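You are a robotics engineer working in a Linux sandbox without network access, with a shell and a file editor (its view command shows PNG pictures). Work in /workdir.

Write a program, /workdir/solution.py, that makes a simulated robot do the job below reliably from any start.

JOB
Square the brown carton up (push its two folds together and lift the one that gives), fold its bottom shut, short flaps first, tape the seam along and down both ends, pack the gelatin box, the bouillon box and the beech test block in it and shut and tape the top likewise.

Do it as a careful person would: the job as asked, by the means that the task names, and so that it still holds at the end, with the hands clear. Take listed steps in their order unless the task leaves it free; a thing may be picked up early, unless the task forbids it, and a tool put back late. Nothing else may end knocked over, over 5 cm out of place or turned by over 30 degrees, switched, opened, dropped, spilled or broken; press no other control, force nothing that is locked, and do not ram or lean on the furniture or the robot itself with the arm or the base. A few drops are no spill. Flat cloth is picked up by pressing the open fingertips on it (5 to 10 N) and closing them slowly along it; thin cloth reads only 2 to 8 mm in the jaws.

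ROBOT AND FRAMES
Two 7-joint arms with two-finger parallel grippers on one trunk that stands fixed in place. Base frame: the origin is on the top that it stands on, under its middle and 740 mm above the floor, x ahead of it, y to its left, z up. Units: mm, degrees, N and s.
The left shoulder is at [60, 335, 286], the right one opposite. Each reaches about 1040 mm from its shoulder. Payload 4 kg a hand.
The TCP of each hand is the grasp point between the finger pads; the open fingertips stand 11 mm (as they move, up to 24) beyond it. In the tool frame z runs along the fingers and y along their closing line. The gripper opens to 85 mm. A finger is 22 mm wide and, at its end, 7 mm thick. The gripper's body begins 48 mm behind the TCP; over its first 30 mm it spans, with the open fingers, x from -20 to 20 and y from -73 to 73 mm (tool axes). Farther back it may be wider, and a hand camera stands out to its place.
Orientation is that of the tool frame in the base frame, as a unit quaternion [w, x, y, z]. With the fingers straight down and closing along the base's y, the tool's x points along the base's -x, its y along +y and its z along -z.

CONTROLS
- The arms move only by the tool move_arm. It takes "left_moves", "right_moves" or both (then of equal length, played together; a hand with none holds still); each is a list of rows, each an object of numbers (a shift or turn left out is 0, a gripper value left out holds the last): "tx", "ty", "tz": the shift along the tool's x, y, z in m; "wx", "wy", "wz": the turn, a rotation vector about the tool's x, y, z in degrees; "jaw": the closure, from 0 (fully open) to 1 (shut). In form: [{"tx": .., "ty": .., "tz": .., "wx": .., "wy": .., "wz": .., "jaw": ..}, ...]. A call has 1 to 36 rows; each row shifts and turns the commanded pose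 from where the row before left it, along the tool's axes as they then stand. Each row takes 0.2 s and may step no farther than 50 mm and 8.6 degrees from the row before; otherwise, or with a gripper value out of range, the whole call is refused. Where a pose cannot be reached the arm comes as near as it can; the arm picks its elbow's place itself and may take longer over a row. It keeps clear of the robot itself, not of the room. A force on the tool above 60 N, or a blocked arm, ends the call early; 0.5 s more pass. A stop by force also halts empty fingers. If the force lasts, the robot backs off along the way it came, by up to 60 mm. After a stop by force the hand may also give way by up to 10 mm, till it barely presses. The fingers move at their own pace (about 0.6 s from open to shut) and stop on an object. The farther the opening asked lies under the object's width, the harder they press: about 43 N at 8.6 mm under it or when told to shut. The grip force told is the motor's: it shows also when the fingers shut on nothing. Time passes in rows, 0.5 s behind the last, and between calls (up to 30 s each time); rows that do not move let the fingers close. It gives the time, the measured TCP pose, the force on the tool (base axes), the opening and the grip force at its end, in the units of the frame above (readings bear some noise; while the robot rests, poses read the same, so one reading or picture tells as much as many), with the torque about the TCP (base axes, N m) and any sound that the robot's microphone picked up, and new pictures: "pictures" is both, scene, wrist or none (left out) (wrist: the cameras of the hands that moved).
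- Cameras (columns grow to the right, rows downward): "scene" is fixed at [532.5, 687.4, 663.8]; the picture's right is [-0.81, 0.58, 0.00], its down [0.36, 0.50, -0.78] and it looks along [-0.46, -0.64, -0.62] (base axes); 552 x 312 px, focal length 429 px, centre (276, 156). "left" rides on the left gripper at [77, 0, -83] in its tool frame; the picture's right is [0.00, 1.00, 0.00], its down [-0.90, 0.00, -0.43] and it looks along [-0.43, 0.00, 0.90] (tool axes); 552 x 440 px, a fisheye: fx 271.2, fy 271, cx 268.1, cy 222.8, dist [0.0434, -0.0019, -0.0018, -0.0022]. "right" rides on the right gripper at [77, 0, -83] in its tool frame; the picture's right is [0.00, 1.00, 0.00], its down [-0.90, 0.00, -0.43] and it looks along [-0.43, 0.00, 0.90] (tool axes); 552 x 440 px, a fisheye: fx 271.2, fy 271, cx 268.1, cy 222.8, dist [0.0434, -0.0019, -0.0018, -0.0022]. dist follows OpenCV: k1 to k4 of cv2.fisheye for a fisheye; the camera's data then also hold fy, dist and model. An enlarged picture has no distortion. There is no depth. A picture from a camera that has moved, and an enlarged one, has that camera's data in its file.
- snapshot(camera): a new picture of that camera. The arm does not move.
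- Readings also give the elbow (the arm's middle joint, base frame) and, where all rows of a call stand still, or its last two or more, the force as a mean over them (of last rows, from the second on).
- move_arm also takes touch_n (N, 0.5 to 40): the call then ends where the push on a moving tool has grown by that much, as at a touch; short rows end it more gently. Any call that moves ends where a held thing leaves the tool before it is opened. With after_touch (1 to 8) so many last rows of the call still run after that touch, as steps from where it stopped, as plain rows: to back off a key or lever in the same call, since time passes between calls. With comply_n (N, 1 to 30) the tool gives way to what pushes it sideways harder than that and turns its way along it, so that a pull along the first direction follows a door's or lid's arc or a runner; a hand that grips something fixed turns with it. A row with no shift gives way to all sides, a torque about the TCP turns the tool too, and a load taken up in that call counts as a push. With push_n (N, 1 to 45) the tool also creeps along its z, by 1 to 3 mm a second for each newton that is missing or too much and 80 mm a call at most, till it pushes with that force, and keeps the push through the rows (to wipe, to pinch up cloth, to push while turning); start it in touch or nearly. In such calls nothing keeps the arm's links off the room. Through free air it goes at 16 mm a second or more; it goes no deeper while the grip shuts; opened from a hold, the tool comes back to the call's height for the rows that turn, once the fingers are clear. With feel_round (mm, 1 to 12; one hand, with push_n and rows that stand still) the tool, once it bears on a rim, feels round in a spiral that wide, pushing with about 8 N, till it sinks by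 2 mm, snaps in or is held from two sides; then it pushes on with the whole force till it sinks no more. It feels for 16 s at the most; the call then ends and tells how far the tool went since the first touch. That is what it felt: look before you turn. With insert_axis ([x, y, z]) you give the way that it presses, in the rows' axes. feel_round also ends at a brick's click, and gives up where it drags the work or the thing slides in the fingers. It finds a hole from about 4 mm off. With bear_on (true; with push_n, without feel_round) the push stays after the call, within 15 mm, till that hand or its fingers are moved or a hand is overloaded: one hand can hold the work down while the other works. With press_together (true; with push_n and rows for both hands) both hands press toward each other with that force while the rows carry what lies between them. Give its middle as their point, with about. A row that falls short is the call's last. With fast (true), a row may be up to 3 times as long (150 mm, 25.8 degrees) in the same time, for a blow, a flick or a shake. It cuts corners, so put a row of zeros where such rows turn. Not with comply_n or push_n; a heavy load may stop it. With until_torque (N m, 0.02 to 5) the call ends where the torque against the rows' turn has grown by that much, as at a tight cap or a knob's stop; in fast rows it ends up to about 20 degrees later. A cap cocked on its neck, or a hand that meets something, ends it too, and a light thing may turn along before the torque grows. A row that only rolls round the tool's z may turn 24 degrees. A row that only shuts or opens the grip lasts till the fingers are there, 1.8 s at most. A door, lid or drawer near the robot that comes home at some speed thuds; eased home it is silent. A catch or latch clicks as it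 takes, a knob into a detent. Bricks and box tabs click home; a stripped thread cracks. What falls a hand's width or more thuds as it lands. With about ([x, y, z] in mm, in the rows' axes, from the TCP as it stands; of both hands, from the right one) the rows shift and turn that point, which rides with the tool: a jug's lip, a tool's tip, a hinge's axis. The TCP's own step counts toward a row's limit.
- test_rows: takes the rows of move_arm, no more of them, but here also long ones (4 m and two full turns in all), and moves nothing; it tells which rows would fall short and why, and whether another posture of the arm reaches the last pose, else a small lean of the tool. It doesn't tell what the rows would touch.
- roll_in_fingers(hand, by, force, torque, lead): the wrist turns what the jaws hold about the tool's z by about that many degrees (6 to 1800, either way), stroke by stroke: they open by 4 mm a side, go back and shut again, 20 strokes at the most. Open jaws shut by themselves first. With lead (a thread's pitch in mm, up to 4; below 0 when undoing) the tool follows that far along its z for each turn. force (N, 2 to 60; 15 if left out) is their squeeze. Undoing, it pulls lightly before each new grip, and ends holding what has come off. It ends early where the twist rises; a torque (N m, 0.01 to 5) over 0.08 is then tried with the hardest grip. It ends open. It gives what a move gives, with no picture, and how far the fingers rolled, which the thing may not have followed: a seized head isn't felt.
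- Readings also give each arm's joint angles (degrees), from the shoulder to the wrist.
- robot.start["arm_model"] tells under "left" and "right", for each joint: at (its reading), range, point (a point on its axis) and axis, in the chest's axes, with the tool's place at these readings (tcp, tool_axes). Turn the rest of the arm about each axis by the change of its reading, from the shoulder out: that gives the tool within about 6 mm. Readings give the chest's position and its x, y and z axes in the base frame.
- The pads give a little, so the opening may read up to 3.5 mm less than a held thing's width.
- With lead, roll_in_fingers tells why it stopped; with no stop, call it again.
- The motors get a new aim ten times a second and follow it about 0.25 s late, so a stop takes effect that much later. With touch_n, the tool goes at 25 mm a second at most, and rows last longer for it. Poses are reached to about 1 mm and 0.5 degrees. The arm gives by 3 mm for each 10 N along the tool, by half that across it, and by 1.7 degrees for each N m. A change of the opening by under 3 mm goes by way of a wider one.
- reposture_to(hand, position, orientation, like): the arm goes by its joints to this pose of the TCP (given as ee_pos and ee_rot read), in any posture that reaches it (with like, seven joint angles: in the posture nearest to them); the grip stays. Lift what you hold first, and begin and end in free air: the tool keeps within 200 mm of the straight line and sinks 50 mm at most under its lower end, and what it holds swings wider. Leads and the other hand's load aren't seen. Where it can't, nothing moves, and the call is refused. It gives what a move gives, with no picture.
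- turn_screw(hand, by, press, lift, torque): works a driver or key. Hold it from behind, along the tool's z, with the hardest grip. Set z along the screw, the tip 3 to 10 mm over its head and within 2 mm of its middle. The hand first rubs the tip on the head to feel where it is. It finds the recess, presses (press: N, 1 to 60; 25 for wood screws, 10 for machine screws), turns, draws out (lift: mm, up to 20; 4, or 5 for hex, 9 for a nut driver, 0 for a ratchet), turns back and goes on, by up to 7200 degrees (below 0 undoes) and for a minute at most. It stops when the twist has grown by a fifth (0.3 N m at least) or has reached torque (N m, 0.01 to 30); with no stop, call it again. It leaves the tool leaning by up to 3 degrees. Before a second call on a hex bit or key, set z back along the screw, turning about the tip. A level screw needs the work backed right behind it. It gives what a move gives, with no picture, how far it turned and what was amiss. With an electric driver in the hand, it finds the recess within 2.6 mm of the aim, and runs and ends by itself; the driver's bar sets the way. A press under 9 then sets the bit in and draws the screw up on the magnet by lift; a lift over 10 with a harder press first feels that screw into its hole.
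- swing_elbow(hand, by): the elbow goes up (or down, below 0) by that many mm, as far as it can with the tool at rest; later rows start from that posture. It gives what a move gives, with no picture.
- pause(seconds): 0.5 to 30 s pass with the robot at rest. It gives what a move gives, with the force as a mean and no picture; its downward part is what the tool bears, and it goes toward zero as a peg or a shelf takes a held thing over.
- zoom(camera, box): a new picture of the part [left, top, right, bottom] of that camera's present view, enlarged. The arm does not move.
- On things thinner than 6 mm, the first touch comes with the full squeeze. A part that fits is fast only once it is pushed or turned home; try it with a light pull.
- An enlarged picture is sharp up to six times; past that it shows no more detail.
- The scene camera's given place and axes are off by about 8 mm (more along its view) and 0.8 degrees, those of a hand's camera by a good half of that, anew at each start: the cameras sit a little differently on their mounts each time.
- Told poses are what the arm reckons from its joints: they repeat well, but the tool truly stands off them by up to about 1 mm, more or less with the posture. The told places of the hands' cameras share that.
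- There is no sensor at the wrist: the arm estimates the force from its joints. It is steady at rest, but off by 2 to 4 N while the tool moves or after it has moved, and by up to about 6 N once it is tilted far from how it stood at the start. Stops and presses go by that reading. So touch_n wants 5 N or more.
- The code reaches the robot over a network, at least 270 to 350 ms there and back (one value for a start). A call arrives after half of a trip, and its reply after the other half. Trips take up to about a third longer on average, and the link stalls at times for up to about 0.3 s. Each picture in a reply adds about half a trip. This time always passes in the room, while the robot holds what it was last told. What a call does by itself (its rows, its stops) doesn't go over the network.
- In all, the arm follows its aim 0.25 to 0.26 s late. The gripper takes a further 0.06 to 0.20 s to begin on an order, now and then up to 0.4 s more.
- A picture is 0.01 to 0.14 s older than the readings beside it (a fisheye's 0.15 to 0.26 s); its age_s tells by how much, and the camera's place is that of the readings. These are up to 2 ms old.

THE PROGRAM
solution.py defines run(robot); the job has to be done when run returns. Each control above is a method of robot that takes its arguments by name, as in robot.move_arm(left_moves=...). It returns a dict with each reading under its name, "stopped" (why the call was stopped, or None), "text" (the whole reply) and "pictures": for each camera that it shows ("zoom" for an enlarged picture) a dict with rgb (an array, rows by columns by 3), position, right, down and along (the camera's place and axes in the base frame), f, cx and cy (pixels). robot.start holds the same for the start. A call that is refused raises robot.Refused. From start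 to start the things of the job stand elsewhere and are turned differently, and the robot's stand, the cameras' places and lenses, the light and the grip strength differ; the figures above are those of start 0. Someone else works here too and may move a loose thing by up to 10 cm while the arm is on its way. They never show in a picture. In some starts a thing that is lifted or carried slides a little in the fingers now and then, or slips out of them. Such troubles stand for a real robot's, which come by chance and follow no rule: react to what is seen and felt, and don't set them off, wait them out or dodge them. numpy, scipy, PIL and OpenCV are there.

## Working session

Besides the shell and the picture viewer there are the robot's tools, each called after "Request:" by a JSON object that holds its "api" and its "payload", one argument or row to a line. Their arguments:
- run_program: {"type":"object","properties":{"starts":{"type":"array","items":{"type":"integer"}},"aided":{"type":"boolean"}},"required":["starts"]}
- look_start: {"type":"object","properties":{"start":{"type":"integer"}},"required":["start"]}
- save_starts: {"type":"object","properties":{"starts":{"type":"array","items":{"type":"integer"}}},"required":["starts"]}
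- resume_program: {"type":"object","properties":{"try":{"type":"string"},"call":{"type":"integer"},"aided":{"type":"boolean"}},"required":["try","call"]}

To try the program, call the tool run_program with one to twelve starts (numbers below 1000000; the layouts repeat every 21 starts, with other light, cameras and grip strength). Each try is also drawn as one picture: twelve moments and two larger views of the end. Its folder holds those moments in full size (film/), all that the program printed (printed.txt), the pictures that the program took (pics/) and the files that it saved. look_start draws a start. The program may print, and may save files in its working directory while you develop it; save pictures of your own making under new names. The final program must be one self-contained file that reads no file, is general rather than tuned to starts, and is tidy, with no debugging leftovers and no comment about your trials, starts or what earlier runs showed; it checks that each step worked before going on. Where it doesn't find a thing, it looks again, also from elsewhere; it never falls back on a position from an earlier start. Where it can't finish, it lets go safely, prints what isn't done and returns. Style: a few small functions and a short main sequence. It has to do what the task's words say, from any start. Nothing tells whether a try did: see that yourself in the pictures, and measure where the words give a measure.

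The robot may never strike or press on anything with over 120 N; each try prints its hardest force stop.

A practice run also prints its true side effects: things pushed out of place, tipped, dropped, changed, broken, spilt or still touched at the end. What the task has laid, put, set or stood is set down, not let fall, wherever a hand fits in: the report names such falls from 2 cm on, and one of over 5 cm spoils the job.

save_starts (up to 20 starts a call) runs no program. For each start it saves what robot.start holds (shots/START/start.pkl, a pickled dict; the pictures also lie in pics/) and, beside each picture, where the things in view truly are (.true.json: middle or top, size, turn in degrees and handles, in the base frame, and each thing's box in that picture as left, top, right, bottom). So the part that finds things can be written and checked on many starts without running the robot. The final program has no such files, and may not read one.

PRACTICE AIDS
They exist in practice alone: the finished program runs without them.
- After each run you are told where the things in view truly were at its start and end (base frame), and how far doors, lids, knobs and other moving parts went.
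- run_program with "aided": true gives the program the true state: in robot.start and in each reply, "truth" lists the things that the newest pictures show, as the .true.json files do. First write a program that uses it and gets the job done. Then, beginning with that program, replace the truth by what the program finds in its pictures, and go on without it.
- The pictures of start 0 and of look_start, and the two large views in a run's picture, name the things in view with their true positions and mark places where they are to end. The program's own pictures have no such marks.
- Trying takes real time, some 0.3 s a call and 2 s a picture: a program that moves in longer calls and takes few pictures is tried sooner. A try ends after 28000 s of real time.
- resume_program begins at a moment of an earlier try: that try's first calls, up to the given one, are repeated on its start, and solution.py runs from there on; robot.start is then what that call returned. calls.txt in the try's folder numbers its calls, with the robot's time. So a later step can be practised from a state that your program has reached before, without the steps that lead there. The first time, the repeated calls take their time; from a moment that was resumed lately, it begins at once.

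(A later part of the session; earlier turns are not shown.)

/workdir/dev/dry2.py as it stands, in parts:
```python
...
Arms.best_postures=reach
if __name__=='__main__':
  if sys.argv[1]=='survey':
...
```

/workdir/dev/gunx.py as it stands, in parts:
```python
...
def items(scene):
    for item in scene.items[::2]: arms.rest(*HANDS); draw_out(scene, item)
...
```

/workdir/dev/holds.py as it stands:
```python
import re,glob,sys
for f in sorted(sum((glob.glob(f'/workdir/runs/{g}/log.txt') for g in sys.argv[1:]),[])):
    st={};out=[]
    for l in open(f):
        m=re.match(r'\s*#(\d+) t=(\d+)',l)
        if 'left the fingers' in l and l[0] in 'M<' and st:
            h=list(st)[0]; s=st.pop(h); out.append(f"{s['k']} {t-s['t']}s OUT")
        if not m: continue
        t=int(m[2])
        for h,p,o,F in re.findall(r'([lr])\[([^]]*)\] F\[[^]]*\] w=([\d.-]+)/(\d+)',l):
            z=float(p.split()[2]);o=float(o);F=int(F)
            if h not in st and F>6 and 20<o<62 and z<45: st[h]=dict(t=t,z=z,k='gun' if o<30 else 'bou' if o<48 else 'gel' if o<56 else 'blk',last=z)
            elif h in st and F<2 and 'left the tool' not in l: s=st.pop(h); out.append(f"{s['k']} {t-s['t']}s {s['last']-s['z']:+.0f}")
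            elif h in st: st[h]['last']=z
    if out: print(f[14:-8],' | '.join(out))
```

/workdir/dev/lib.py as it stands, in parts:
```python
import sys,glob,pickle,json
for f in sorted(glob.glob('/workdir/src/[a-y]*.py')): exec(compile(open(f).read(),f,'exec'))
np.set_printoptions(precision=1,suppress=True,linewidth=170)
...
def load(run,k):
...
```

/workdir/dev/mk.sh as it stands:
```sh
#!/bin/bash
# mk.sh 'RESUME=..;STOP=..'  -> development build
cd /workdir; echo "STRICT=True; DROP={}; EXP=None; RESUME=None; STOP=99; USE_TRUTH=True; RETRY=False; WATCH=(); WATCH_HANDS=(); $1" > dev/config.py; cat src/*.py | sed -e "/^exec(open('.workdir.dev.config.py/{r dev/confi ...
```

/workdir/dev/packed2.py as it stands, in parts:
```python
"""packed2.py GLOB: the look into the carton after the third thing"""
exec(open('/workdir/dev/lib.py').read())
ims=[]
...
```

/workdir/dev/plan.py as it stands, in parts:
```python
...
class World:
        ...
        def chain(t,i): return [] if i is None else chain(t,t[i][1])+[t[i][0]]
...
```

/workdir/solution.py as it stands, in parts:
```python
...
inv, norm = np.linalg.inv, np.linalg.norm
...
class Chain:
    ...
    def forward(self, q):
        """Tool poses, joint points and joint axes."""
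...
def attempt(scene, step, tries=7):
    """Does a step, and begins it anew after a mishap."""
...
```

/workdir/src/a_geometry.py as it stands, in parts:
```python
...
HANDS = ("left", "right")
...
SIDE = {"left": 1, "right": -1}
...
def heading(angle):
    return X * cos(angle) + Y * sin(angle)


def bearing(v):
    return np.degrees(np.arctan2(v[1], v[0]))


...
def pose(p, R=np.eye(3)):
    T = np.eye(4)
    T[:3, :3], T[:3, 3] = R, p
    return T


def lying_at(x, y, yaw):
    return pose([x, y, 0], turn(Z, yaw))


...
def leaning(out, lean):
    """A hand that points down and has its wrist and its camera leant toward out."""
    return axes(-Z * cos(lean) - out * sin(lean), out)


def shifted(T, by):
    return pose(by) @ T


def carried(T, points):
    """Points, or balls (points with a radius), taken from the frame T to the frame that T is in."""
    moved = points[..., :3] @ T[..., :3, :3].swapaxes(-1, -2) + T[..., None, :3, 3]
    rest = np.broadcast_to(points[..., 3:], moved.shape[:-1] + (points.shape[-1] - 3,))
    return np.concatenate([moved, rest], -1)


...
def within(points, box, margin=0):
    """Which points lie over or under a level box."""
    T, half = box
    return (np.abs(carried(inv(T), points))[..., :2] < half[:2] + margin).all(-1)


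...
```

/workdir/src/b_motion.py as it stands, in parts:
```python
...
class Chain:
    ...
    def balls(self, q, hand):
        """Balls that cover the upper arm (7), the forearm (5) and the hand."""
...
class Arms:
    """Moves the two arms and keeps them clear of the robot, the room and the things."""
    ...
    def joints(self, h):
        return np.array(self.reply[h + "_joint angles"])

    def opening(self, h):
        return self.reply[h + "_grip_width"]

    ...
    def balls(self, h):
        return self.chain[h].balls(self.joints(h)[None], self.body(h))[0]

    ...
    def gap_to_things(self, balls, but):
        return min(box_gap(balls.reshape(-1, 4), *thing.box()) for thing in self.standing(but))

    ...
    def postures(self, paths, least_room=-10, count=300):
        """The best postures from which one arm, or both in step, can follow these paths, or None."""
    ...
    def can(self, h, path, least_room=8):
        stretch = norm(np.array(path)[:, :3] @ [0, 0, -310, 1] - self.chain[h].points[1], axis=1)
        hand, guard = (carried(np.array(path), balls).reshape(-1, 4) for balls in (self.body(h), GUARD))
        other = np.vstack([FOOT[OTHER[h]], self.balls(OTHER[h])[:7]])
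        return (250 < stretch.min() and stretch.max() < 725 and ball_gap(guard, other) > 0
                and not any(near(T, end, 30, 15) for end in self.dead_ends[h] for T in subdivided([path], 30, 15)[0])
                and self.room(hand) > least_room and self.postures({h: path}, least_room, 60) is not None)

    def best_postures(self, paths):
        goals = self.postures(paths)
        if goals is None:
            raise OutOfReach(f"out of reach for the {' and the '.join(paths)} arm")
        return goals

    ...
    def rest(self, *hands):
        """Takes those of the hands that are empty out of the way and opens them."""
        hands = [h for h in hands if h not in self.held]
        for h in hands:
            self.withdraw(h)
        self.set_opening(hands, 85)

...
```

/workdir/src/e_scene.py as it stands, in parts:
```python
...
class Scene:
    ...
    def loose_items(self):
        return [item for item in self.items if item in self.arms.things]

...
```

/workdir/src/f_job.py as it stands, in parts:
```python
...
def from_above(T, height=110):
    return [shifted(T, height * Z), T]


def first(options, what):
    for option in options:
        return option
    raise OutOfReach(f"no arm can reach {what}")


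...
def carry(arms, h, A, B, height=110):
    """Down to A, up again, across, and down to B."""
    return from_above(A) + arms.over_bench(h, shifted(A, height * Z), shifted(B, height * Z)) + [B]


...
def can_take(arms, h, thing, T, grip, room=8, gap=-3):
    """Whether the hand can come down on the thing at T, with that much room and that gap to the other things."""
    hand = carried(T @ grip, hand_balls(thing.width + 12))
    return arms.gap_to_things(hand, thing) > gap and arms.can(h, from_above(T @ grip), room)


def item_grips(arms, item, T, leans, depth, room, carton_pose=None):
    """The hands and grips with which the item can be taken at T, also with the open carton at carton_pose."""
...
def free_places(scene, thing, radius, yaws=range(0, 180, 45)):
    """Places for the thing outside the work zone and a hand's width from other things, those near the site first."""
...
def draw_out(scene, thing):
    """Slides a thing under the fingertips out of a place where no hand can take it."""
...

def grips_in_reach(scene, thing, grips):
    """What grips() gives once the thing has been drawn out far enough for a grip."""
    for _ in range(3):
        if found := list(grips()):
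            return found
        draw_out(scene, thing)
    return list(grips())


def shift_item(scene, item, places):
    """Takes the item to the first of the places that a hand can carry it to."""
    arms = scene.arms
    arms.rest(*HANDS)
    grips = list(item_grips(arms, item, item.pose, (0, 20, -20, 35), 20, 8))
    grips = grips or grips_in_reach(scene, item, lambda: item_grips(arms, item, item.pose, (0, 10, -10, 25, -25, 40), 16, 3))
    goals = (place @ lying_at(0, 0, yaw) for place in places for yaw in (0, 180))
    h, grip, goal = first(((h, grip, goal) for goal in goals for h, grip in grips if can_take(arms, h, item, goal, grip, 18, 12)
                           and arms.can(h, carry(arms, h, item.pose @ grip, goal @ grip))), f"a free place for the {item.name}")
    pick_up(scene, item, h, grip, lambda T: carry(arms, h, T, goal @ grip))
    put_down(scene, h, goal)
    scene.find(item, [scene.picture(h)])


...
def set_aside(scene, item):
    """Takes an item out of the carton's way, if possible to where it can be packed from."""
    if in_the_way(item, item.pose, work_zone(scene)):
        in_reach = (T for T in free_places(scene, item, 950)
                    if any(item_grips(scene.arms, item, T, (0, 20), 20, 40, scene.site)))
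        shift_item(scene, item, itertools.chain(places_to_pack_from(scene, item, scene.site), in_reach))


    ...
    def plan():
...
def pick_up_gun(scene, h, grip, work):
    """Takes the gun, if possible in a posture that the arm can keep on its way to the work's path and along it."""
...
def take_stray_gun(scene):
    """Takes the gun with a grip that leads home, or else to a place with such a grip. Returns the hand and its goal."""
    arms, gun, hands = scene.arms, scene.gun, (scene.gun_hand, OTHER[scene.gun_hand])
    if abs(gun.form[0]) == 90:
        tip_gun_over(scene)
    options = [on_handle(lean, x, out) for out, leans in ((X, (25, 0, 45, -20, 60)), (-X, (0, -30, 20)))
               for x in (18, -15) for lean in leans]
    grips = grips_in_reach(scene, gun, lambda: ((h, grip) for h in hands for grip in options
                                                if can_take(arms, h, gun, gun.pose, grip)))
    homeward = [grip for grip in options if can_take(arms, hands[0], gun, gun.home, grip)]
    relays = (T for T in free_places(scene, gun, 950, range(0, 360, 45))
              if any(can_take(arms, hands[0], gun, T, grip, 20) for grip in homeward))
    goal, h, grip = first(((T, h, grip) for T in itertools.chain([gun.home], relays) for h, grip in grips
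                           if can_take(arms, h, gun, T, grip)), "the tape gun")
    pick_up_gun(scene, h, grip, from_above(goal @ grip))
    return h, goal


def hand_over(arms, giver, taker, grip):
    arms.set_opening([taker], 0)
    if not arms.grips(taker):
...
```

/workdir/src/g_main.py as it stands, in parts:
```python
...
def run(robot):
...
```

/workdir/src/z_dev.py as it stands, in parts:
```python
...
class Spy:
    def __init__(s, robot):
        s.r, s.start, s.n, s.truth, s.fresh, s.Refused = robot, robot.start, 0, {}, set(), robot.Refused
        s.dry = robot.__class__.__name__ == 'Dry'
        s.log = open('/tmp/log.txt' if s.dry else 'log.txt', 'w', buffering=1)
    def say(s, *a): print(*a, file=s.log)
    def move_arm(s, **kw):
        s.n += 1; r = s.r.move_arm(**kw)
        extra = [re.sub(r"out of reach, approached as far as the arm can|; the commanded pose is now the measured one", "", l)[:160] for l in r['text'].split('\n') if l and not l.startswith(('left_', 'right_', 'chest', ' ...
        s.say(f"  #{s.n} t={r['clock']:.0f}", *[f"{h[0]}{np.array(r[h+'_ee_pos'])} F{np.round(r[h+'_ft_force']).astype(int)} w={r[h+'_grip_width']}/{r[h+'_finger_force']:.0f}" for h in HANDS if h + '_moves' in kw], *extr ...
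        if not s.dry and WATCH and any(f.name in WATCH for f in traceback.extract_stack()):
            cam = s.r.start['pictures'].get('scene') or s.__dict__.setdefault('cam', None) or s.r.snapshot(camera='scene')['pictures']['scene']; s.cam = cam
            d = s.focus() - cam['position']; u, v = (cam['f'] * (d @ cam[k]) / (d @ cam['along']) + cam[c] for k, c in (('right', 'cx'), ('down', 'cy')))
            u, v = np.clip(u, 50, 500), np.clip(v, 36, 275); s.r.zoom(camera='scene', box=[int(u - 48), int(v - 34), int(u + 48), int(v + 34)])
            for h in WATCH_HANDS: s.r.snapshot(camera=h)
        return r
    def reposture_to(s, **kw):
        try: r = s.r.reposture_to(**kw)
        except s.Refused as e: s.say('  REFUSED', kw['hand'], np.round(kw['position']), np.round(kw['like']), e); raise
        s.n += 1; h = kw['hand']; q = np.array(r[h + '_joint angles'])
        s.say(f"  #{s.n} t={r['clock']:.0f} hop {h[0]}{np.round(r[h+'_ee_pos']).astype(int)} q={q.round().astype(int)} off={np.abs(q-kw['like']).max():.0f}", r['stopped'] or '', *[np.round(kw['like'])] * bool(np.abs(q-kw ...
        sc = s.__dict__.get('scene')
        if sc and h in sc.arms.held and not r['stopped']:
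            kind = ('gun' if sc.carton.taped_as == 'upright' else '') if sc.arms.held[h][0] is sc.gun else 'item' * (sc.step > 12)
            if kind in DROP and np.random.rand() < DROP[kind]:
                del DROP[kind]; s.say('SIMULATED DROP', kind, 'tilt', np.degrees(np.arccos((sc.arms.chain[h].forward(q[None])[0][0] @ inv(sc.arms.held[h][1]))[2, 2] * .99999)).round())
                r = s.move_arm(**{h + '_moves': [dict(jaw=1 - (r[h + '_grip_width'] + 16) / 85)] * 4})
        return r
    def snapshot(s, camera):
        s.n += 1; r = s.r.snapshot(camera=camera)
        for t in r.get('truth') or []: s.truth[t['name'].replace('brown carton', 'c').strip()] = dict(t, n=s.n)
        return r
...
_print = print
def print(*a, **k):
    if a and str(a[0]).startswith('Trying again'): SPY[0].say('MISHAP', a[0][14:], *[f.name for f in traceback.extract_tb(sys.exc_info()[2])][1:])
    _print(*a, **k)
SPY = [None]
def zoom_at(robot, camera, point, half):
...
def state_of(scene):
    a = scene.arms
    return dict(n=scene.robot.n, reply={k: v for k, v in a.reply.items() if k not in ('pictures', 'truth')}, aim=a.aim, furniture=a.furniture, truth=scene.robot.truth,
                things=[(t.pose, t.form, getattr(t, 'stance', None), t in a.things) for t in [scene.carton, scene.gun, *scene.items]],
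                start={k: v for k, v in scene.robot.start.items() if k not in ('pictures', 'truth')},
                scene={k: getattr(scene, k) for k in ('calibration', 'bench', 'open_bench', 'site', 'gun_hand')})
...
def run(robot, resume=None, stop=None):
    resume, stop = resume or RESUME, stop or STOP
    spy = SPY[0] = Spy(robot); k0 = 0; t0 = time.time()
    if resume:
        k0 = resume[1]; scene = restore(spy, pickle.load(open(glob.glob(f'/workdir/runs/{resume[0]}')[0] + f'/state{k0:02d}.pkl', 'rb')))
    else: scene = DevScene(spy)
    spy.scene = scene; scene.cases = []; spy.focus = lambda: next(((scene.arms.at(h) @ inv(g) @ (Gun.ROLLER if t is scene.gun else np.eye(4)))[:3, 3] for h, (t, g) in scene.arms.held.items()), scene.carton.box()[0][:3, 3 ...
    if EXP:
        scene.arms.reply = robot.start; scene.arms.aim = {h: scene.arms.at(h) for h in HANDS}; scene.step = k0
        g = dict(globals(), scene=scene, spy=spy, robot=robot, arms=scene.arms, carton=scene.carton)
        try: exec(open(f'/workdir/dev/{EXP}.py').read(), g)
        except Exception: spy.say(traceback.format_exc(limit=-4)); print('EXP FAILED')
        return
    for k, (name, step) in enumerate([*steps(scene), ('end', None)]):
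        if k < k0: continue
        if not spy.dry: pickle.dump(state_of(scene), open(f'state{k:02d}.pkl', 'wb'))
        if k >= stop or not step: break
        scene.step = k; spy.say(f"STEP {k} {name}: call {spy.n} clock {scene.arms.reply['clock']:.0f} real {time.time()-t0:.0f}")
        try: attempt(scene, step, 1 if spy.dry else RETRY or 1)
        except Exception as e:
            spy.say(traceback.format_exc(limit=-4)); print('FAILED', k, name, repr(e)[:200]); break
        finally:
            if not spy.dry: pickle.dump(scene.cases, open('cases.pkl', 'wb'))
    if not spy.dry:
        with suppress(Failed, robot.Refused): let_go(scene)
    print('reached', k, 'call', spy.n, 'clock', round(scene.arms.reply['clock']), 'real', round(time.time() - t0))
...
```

```bash
cd /workdir; export OMP_NUM_THREADS=1; cp -r src /tmp/src_064; python3 - <<'E'
import glob
def rep(a,b):
    n=0
    for f in glob.glob('src/[a-y]*.py'):
        s=open(f).read(); n+=s.count(a); open(f,'w').write(s.replace(a,b))
    assert n==1,(a,n)
s=open('src/f_job.py').read()
i,j=s.index('def grips_in_reach'),s.index('    pick_up(scene, item, h, grip, lambda T: carry(arms, h, T, goal @ grip))')
s=s[:i]+'''def first_in_reach(scene, thing, moves):
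    """The first of the moves(), once the thing has been drawn out far enough for there to be one."""
    for _ in range(3):
        for move in moves():
            return move
        draw_out(scene, thing)
    return first(moves(), f"the {thing.name}")


def shift_item(scene, item, places):
    """Takes the item to the first of the places that a hand can carry it to, with a roomy grip or else a tight one."""
    arms, (places,) = scene.arms, itertools.tee(places, 1)

    def moves():
        for leans, depth, room in ((0, 20, -20, 35), 20, 8), ((0, 10, -10, 25, -25, 40), 16, 3):
            if grips := list(item_grips(arms, item, item.pose, leans, depth, room)):
                for goal in (place @ lying_at(0, 0, yaw) for place in copy(places) for yaw in (0, 180)):
                    yield from ((h, grip, goal) for h, grip in grips if can_take(arms, h, item, goal, grip, 18, 12)
                                and arms.can(h, carry(arms, h, item.pose @ grip, goal @ grip), room))

    arms.rest(*HANDS)
    h, grip, goal = first_in_reach(scene, item, moves)
'''+s[j:]
i,j=s.index('    grips = grips_in_reach(scene, gun'),s.index('    pick_up_gun(scene, h, grip, from_above(goal @ grip))')
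s=s[:i]+'''    homeward = [grip for grip in options if can_take(arms, hands[0], gun, gun.home, grip)]

    def moves():
        relays = (T for T in free_places(scene, gun, 950, range(0, 360, 45))
                  if any(can_take(arms, hands[0], gun, T, grip, 20) for grip in homeward))
        if grips := [(h, grip) for h in hands for grip in options if can_take(arms, h, gun, gun.pose, grip)]:
            for goal in itertools.chain([gun.home], relays):
                yield from ((h, grip, goal) for h, grip in grips if can_take(arms, h, gun, goal, grip))

    h, grip, goal = first_in_reach(scene, gun, moves)
'''+s[j:]
open('src/f_job.py','w').write(s)
E
cat > dev/monte.py <<'E'
"""monte.py SEED SECONDS: planning only, with one item moved by someone"""
exec(open('/workdir/dev/lib.py').read())
import time,os
RUNS=[d.split('/')[3] for d in sorted(glob.glob('/workdir/runs/06[12]_*/state01.pkl'))]
def prepare(run,k=1):
    sc=load(run,k); a=sc.arms
    for h in HANDS:
        T=pose([350,420*SIDE[h],380],leaning(heading(45*SIDE[h]),0)); a.reply[h+'_joint angles']=a.postures({h:[T]})[h]; a.aim[h]=T
    def so(hs,o):
        for h in hs: a.reply[h+'_grip_width']=o
    a.set_opening=so; a.rest=lambda *hs: so(hs,85); a.move=a.feel=lambda *x,**k: True
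    sc.approach=lambda t,plan,like=None: (a.best_postures(plan()),plan())[1]
    sc.find=lambda *x: None; sc.picture=lambda *x: None; sc.is_packed=lambda i,p: a.things.remove(i) or True
    return sc
LOG=[]; EV={}
def at(T): return f'({T[0,3]:.0f},{T[1,3]:.0f},{bearing(T[:3,0]):.0f})'
def pick_up(sc,t,h,g,way):
    a=sc.arms
    if EV.get('item') is t and EV['phase']==sc.phase:
        del EV['item']
        while 1:
            T=shifted(t.pose,rs.uniform(35,100)*heading(rs.uniform(0,360)))@lying_at(0,0,rs.uniform(-25,25)); b=carried(T,t.balls())
            if within(T[None,:3,3],sc.bench,-40).all() and min(a.room(b),a.gap_to_things(b,t))>0: break
        LOG.append(f'{t.name[:3]}{at(t.pose)}MOVED{at(T)}'); t.pose=T; raise Moved
    LOG.append(f'{t.name[:3]}:{h[0]}{np.degrees(np.arctan2(-g[0,2],-g[2,2]))*np.sign(g[0,0]):.0f}')
def put_down(sc,h,goal,*x):
    t=sc.cur; t.pose=goal; LOG[-1]+='>in' if x else '>'+at(goal)
def end_stroke(sc,t,h,by): t.pose=shifted(t.pose,by); sc.arms.rest(*HANDS); LOG.append(f'STROKE{h[0]}{at(t.pose)}')
class Moved(Exception): pass
def do(f,sc,it):
    sc.cur=it
    try: f(sc,it)
    except Moved:
        for o in sc.loose_items(): sc.cur=o; set_aside(sc,o)
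        sc.cur=it; f(sc,it)
def case(seed):
    global rs
    rs=np.random.RandomState(seed); run=RUNS[rs.randint(len(RUNS))]; sc=prepare(run); LOG.clear(); t0=time.time()
    EV.update(item=sc.items[rs.randint(3)],phase=int(rs.rand()<0.3)); res='ok'
    try:
        sc.phase=0
        for it in sc.items: do(set_aside,sc,it)
        c=sc.carton; c.stance,c.pose,c.form='upright',sc.site@lying_at(*rs.randn(2)*4,rs.randn()*3),np.array([90.,0,-40]); sc.phase=1
        for it in sc.items: do(pack,sc,it)
    except Failed as e: res='FAIL '+str(e)
    print(seed,run[9:],res,f'{time.time()-t0:.0f}s',*LOG,flush=True); return sc
if __name__=='__main__':
    t0=time.time()
    for seed in (range(int(sys.argv[1]),10**6) if ',' not in sys.argv[1] else eval(sys.argv[1])):
        if time.time()-t0>float(sys.argv[2]): break
        case(seed)
E
(timeout 300 python3 dev/monte.py 0 150 > /tmp/m0.txt 2>&1 &  timeout 300 python3 -m cProfile -o /tmp/prof dev/monte.py 1000 150 > /tmp/m1.txt 2>&1; wait); cat /tmp/m0.txt /tmp/m1.txt; python3 -c "
import pstats; pstats.Stats('/tmp/prof').sort_stats('cumtime').print_stats(28)" | tail -32 | cut -c1-140
```

```text
0 62 ok 33s gel:l20>(0,-160,45) bou(280,-60,-41)MOVED(332,-134,-35) bou:r0>(-176,80,135) bee:r0>(416,-16,0) gel:l10>in bou:r0>in bee:r0>in
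1 54 ok 44s gel(84,-156,-32)MOVED(128,-156,-45) gel:l-20>(-128,368,45) bou:l0>(16,-160,135) bee:r0>(416,-16,0) gel:l20>(416,-128,180) gel:r0>in bou:l10>in bee:r0>in
2 59 ok 35s gel:l0>(0,-144,135) bou(217,15,-144)MOVED(121,24,-153) bou:r20>(-176,80,-45) bee:l0>(416,-16,0) gel:l10>in bou:r0>in bee:r0>in
3 61 ok 23s gel(92,-200,-104)MOVED(38,-203,-84) gel:l-20>(0,-176,0) bou:l0>(-96,-240,90) bee:r0>(416,-16,0) gel:l10>in bou:l20>(48,-144,0) bou:l10>in bee:r0>in
4 64 ok 66s bou(242,-248,-100)MOVED(216,-325,-114) bou:r35>(-80,144,180) bee:l0>(-32,-112,90) gel:l0>(224,128,0) gel:l0>in bou:r0>in bee:l0>in
1000 70 ok 26s gel(80,-136,-145)MOVED(126,-184,-160) gel:l20>(0,-160,-135) bou:r0>(-176,80,135) bee:l0>(416,-16,0) gel:l10>in bou:r0>in bee:r0>in
1001 63 ok 25s gel:l0>(16,-160,-45) bou:r35>(-96,-208,-135) bee:l0>(-80,-96,45) gel:l0>in bou(-96,-208,-135)MOVED(-162,-244,-117) bou:l0>(32,-128,45) bou:l0>in bee:l0>in
1002 57 ok 18s gel:l0>(16,-160,135) bou(252,-160,-78)MOVED(229,-129,-101) bou:l0>(-80,-96,45) bee:r35>(-96,-208,-135) gel:l0>in bou:l0>in bee:l0>in
1003 54 ok 33s gel:l20>(-128,368,-135) bou:l0>(16,-160,135) bee:r0>(416,-16,0) gel(-128,368,-135)MOVED(-125,274,-151) gel:r10>in bou:l10>in bee:r0>in
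1004 41 ok 40s gel:l20>(0,-176,45) bou(278,-60,-40)MOVED(280,-10,-34) bou:r0>(-176,80,135) bee:r0>(416,-16,0) gel:l10>in bou:r0>in bee:r0>in
1005 52 ok 45s gel:l20>(0,-160,-135) bou(195,-3,-101)MOVED(236,77,-115) STROKEl(175,42,-115) bou:r0>(-176,80,-45) bee:l0>(416,-16,0) gel:l10>in bou:r0>in bee:r0>in

   ncalls  tottime  percall  cumtime  percall filename:lineno(function)
    517/1    0.006    0.000  188.379  188.379 {built-in method builtins.exec}
        1    0.000    0.000  188.379  188.379 dev/monte.py:1(<module>)
        6    0.002    0.000  187.811   31.302 dev/monte.py:36(case)
       36    0.001    0.000  186.908    5.192 dev/monte.py:30(do)
       24    0.001    0.000  172.055    7.169 /workdir/src/f_job.py:171(shift_item)
       24    0.000    0.000  172.045    7.169 /workdir/src/f_job.py:162(first_in_reach)
       39    0.001    0.000  171.826    4.406 /workdir/src/f_job.py:193(set_aside)
       49    0.001    0.000  171.741    3.505 /workdir/src/f_job.py:175(moves)
765008/45365    0.564    0.000  147.609    0.003 {built-in method builtins.any}
      126    0.001    0.000  146.302    1.161 /workdir/src/f_job.py:178(<genexpr>)
    33556    0.487    0.000  142.793    0.004 /workdir/src/b_motion.py:311(can)
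       82    0.008    0.000  140.522    1.714 /workdir/src/f_job.py:190(<genexpr>)
     2521    0.046    0.000  136.863    0.054 /workdir/src/f_job.py:113(ways_to_pack)
     2542    0.747    0.000  135.686    0.053 /workdir/src/b_motion.py:287(ways)
     2485    0.209    0.000  135.080    0.054 /workdir/src/b_motion.py:301(postures)
     4970    0.034    0.000  132.597    0.027 /workdir/src/b_motion.py:304(<genexpr>)
    32180    0.212    0.000  130.570    0.004 /workdir/src/f_job.py:66(can_take)
     4502    0.321    0.000  128.942    0.029 /workdir/src/f_job.py:72(item_grips)
     5084    0.511    0.000   94.994    0.019 /workdir/src/b_motion.py:67(follow)
    36308   11.834    0.000   94.466    0.003 /workdir/src/b_motion.py:52(solve)
   340922   31.144    0.000   40.827    0.000 /workdir/src/b_motion.py:40(forward)
   295145   10.952    0.000   28.405    0.000 /workdir/src/a_geometry.py:57(turn_of)
     2542    0.163    0.000   25.171    0.010 /workdir/src/b_motion.py:252(clearance)
     2542    0.031    0.000   18.533    0.007 /workdir/src/b_motion.py:282(lead_in)
   101334    1.163    0.000   18.498    0.000 /workdir/src/b_motion.py:77(balls)
  4585388   17.096    0.000   17.096    0.000 {method 'reduce' of 'numpy.ufunc' objects}
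     2846    0.118    0.000   16.185    0.006 /workdir/src/f_job.py:101(free_places)
   296073    5.628    0.000   15.722    0.000 /workdir/src/a_geometry.py:136(box_gap)
```

```bash
cd /workdir; export OMP_NUM_THREADS=1; python3 - <<'E'
s=open('dev/monte.py').read()
s=s.replace("RUNS=[d.split('/')[3] for d in sorted(glob.glob('/workdir/runs/06[12]_*/state01.pkl'))]",
"""RUNS={}
for d in sorted(glob.glob('/workdir/runs/0[56][0-9]_*/state01.pkl')): RUNS[int(d.split('start')[1].split('/')[0])%21]=d.split('/')[3]
CACHE={}; _can=Arms.can
def can(s,h,path,room=8):
    k=(s.run,s.things[0].stance,h,room,s.opening(h),np.round(np.array(path)*20).astype(int).tobytes())
    if k not in CACHE: CACHE[k]=_can(s,h,path,room)
    return CACHE[k]
Arms.can=can
_zone=work_zone
def work_zone(sc):
    k=(sc.arms.run,sc.carton.stance)
    if k not in CACHE: CACHE[k]=_zone(sc)
    return CACHE[k]""")
s=s.replace("sc=load(run,k); a=sc.arms","sc=load(run,k); a=sc.arms; a.run=run").replace("run=RUNS[rs.randint(len(RUNS))]","run=RUNS[seed//100]").replace("lying_at(*rs.randn(2)*4,rs.randn()*3)","lying_at(*np.random.RandomState(seed//100).randn(3)*[4,4,3])")
s=s[:s.index("if __name__")]+'''if __name__=='__main__':
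    for seed in eval(sys.argv[1]):
        if seed//100 in RUNS: case(seed)
'''
open('dev/monte.py','w').write(s)
E
ls runs/0[56]*/state01.pkl | sed 's/.*start//; s/\/.*//' | awk '{print $1%21}' | sort -nu | tr '\n' ' '
nohup python3 dev/monte.py '[l*100+i for l in (12,2,16,0,3,5,7,9,18,20) for i in range(10)]' > /tmp/m0.txt 2>&1 &
nohup python3 dev/monte.py '[l*100+i for l in (19,14,1,15,4,6,8,10,11,13,17) for i in range(10)]' > /tmp/m1.txt 2>&1 &
sleep 400; cat /tmp/m0.txt /tmp/m1.txt | wc -l;  cat /tmp/m0.txt /tmp/m1.txt | grep -v ' ok '; grep -h STROKE /tmp/m[01].txt | wc -l
```

```text
0 1 2 3 4 5 6 7 8 9 10 11 12 13 14 15 16 17 18 19 20 108
10
```

```bash
cd /workdir; grep -l "SIMULATED" runs/*/log.txt | sed 's/runs.//; s/.log.txt//' | tr '\n' ' '; echo; for f in $(grep -L SIMULATED $(grep -l "left the fingers" runs/*/log.txt)); do r=$(basename $(dirname $f)); echo "$r $(python3 dev/holds.py $r | tr '|' '\n' | grep OUT | sed 's/^0[0-9_a-z]* //' | tr '\n' ' ') :: $(tail -1 runs/$r/printed.txt | cut -c1-60)"; done; for f in $(grep -l SIMULATED runs/*/log.txt); do r=$(basename $(dirname $f)); echo "$r $(grep -h SIMULATED $f | cut -c15- | tr '\n' ' ') :: $(grep -h FAILED runs/$r/printed.txt | cut -c1-110)"; done; cat /tmp/m0.txt /tmp/m1.txt | wc -l;  cat /tmp/m0.txt /tmp/m1.txt | grep -v ' ok '
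```

```text
059_start31 059_start38 059_start42 059_start43 059_start45 059_start46 059_start47 059_start48 059_start50 059_start56 
053_start2  bou 2s OUT   :: reached 2 call 92 clock 299 real 358
056_start12  gun 30s OUT  :: reached 10 call 287 clock 840 real 1400
056_start14  gun 57s OUT  :: reached 10 call 255 clock 796 real 1427
056_start2  bou 24s OUT  :: reached 2 call 57 clock 185 real 314
057_start33  gun 3s OUT   :: reached 16 call 518 clock 1670 real 2234
057_start35  gun 20s OUT  :: reached 10 call 266 clock 838 real 1258
057_start37 bou 5s OUT   blk 5s OUT   :: reached 2 call 114 clock 429 real 697
059_start44  gun 173s OUT  :: reached 10 call 318 clock 987 real 1594
061_start41  bou 15s OUT   :: reached 15 call 601 clock 1918 real 2549
061_start55  gun 26s OUT  :: reached 10 call 321 clock 1042 real 1379
062_start63  :: reached 18 call 545 clock 1581 real 2210
062_start70  gun 27s OUT   :: reached 18 call 576 clock 1684 real 2399
059_start31  item tilt 7.0  gun tilt 15.0  :: FAILED 17 tape the top OutOfReach('no arm can reach the tape gun')
059_start38  item tilt 2.0  gun tilt 73.0  :: FAILED 17 tape the top Failed('the tape gun is nowhere to be seen')
059_start42  item tilt 4.0  gun tilt 33.0  :: FAILED 17 tape the top Failed('the tape gun is nowhere to be seen')
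059_start43  item tilt 2.0  :: FAILED 15 pack the beech test block OutOfReach('no arm can reach the beech test block')
059_start45  gun tilt 75.0  :: FAILED 17 tape the top Failed('the tape gun is not where it was')
059_start46  gun tilt 11.0  :: FAILED 17 tape the top OutOfReach('no arm can reach the tape gun')
059_start47  gun tilt 18.0  :: FAILED 17 tape the top Failed('the tape gun is not where it was')
059_start48  item tilt 0.0  gun tilt 26.0  :: FAILED 17 tape the top Failed('the fingers missed the tape gun')
059_start50  gun tilt 75.0  :: FAILED 17 tape the top Failed('the tape gun is nowhere to be seen')
059_start56  item tilt 2.0  :: FAILED 15 pack the beech test block Failed('the beech test block came down on something')
112
```

```bash
cd /workdir; export OMP_NUM_THREADS=1; for p in $(pgrep -f dev/monte.py); do renice 19 $p >/dev/null; done; python3 - <<'E'
s=open('src/z_dev.py').read()
i,j=s.index("        sc = s.__dict__.get('scene')\n"),s.index("    def snapshot")
s=s[:i]+'''        return s.drop(h, r, 1)
    def drop(s, h, r, weight):
        sc = s.__dict__.get('scene')
        if sc and DROP and h in sc.arms.held and not r['stopped'] and time.time() - s.t0 < DROP['until']:
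            thing = sc.arms.held[h][0]; kind = 'gun' if thing is sc.gun else 'item'
            if kind == 'gun' and 'draw_tape' in [f.name for f in traceback.extract_stack()]: s.armed = True
            if (s.armed or kind == 'item' and not thing.fell) and s.luck.rand() < weight * DROP[kind]:
                T = sc.arms.chain[h].forward(np.array([r[h + '_joint angles']]))[0][0] @ inv(sc.arms.held[h][1]); s.armed = False
                s.say('SIMULATED DROP', kind, 'at', T[:3, 3].round(), 'tilt', np.degrees(np.arccos(T[2, 2] * .99999)).round())
                s.n += 1; r = s.r.move_arm(**{h + '_moves': [dict(jaw=1 - min(85, r[h + '_grip_width'] + 16) / 85)] * 4})
        return r
'''+s[j:]
s=s.replace("        s.dry = robot","        s.t0, s.armed, s.luck = time.time(), False, np.random.RandomState(int(time.time() * 1e6) % 2**31)\n        s.dry = robot")
s=s.replace("""            for h in WATCH_HANDS: s.r.snapshot(camera=h)
        return r""","""            for h in WATCH_HANDS: s.r.snapshot(camera=h)
        return s.drop('left' if 'left_moves' in kw else 'right', r, 0.1)""")
s=s.replace("""        try: attempt(scene, step, 1 if spy.dry else RETRY or 1)
""","""        try:
            attempt(scene, step, 1 if spy.dry else RETRY or 1)
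            while DROP and k == 10 and time.time() - t0 < DROP['until'] - 60:
                spy.say('ONCE MORE'); scene.carton.taped_as = None; attempt(scene, step, RETRY)
""")
s=s.replace("""    _print(*a, **k)
""","""    if a and str(a[0]).startswith('Trying again') and not SPY[0].dry: pickle.dump(state_of(SPY[0].scene), open(f'mishap{SPY[0].n}.pkl', 'wb'))
    if not (DROP and a and str(a[0]).startswith('Trying again')): _print(*a, **k)
    if DROP and time.time() - SPY[0].t0 > DROP['until'] + 400 and str(a[0]).startswith('Trying again'): raise TimeoutError
""")
open('src/z_dev.py','w').write(s)
E
dev/mk.sh ''; printf '062_start67 10 12\n' | dev/mm.sh | cut -c1-400; dev/mk.sh "USE_TRUTH=False;RETRY=9;STOP=11;DROP={'gun':0.14,'item':0.03,'until':1900}"; grep -n "DROP=" solution.py
```

```text
start67 reached 12 call 311 clock 914  [10tap l45 z463 35s] near11cr-bee:-1 
1937:STRICT=True; DROP={}; EXP=None; RESUME=None; STOP=99; USE_TRUTH=True; RETRY=False; WATCH=(); WATCH_HANDS=(); USE_TRUTH=False;RETRY=9;STOP=11;DROP={'gun':0.14,'item':0.03,'until':1900}
bash: renice: command not found
bash: renice: command not found
```

```bash
cd /workdir; python3 - <<'E'
import os,subprocess
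for p in subprocess.run(['pgrep','-f','dev/monte.py'],capture_output=True,text=True).stdout.split():
    try: os.setpriority(os.PRIO_PROCESS,int(p),19); print(p)
    except Exception as e: print(e)
E
```

```text
20221
20222
```

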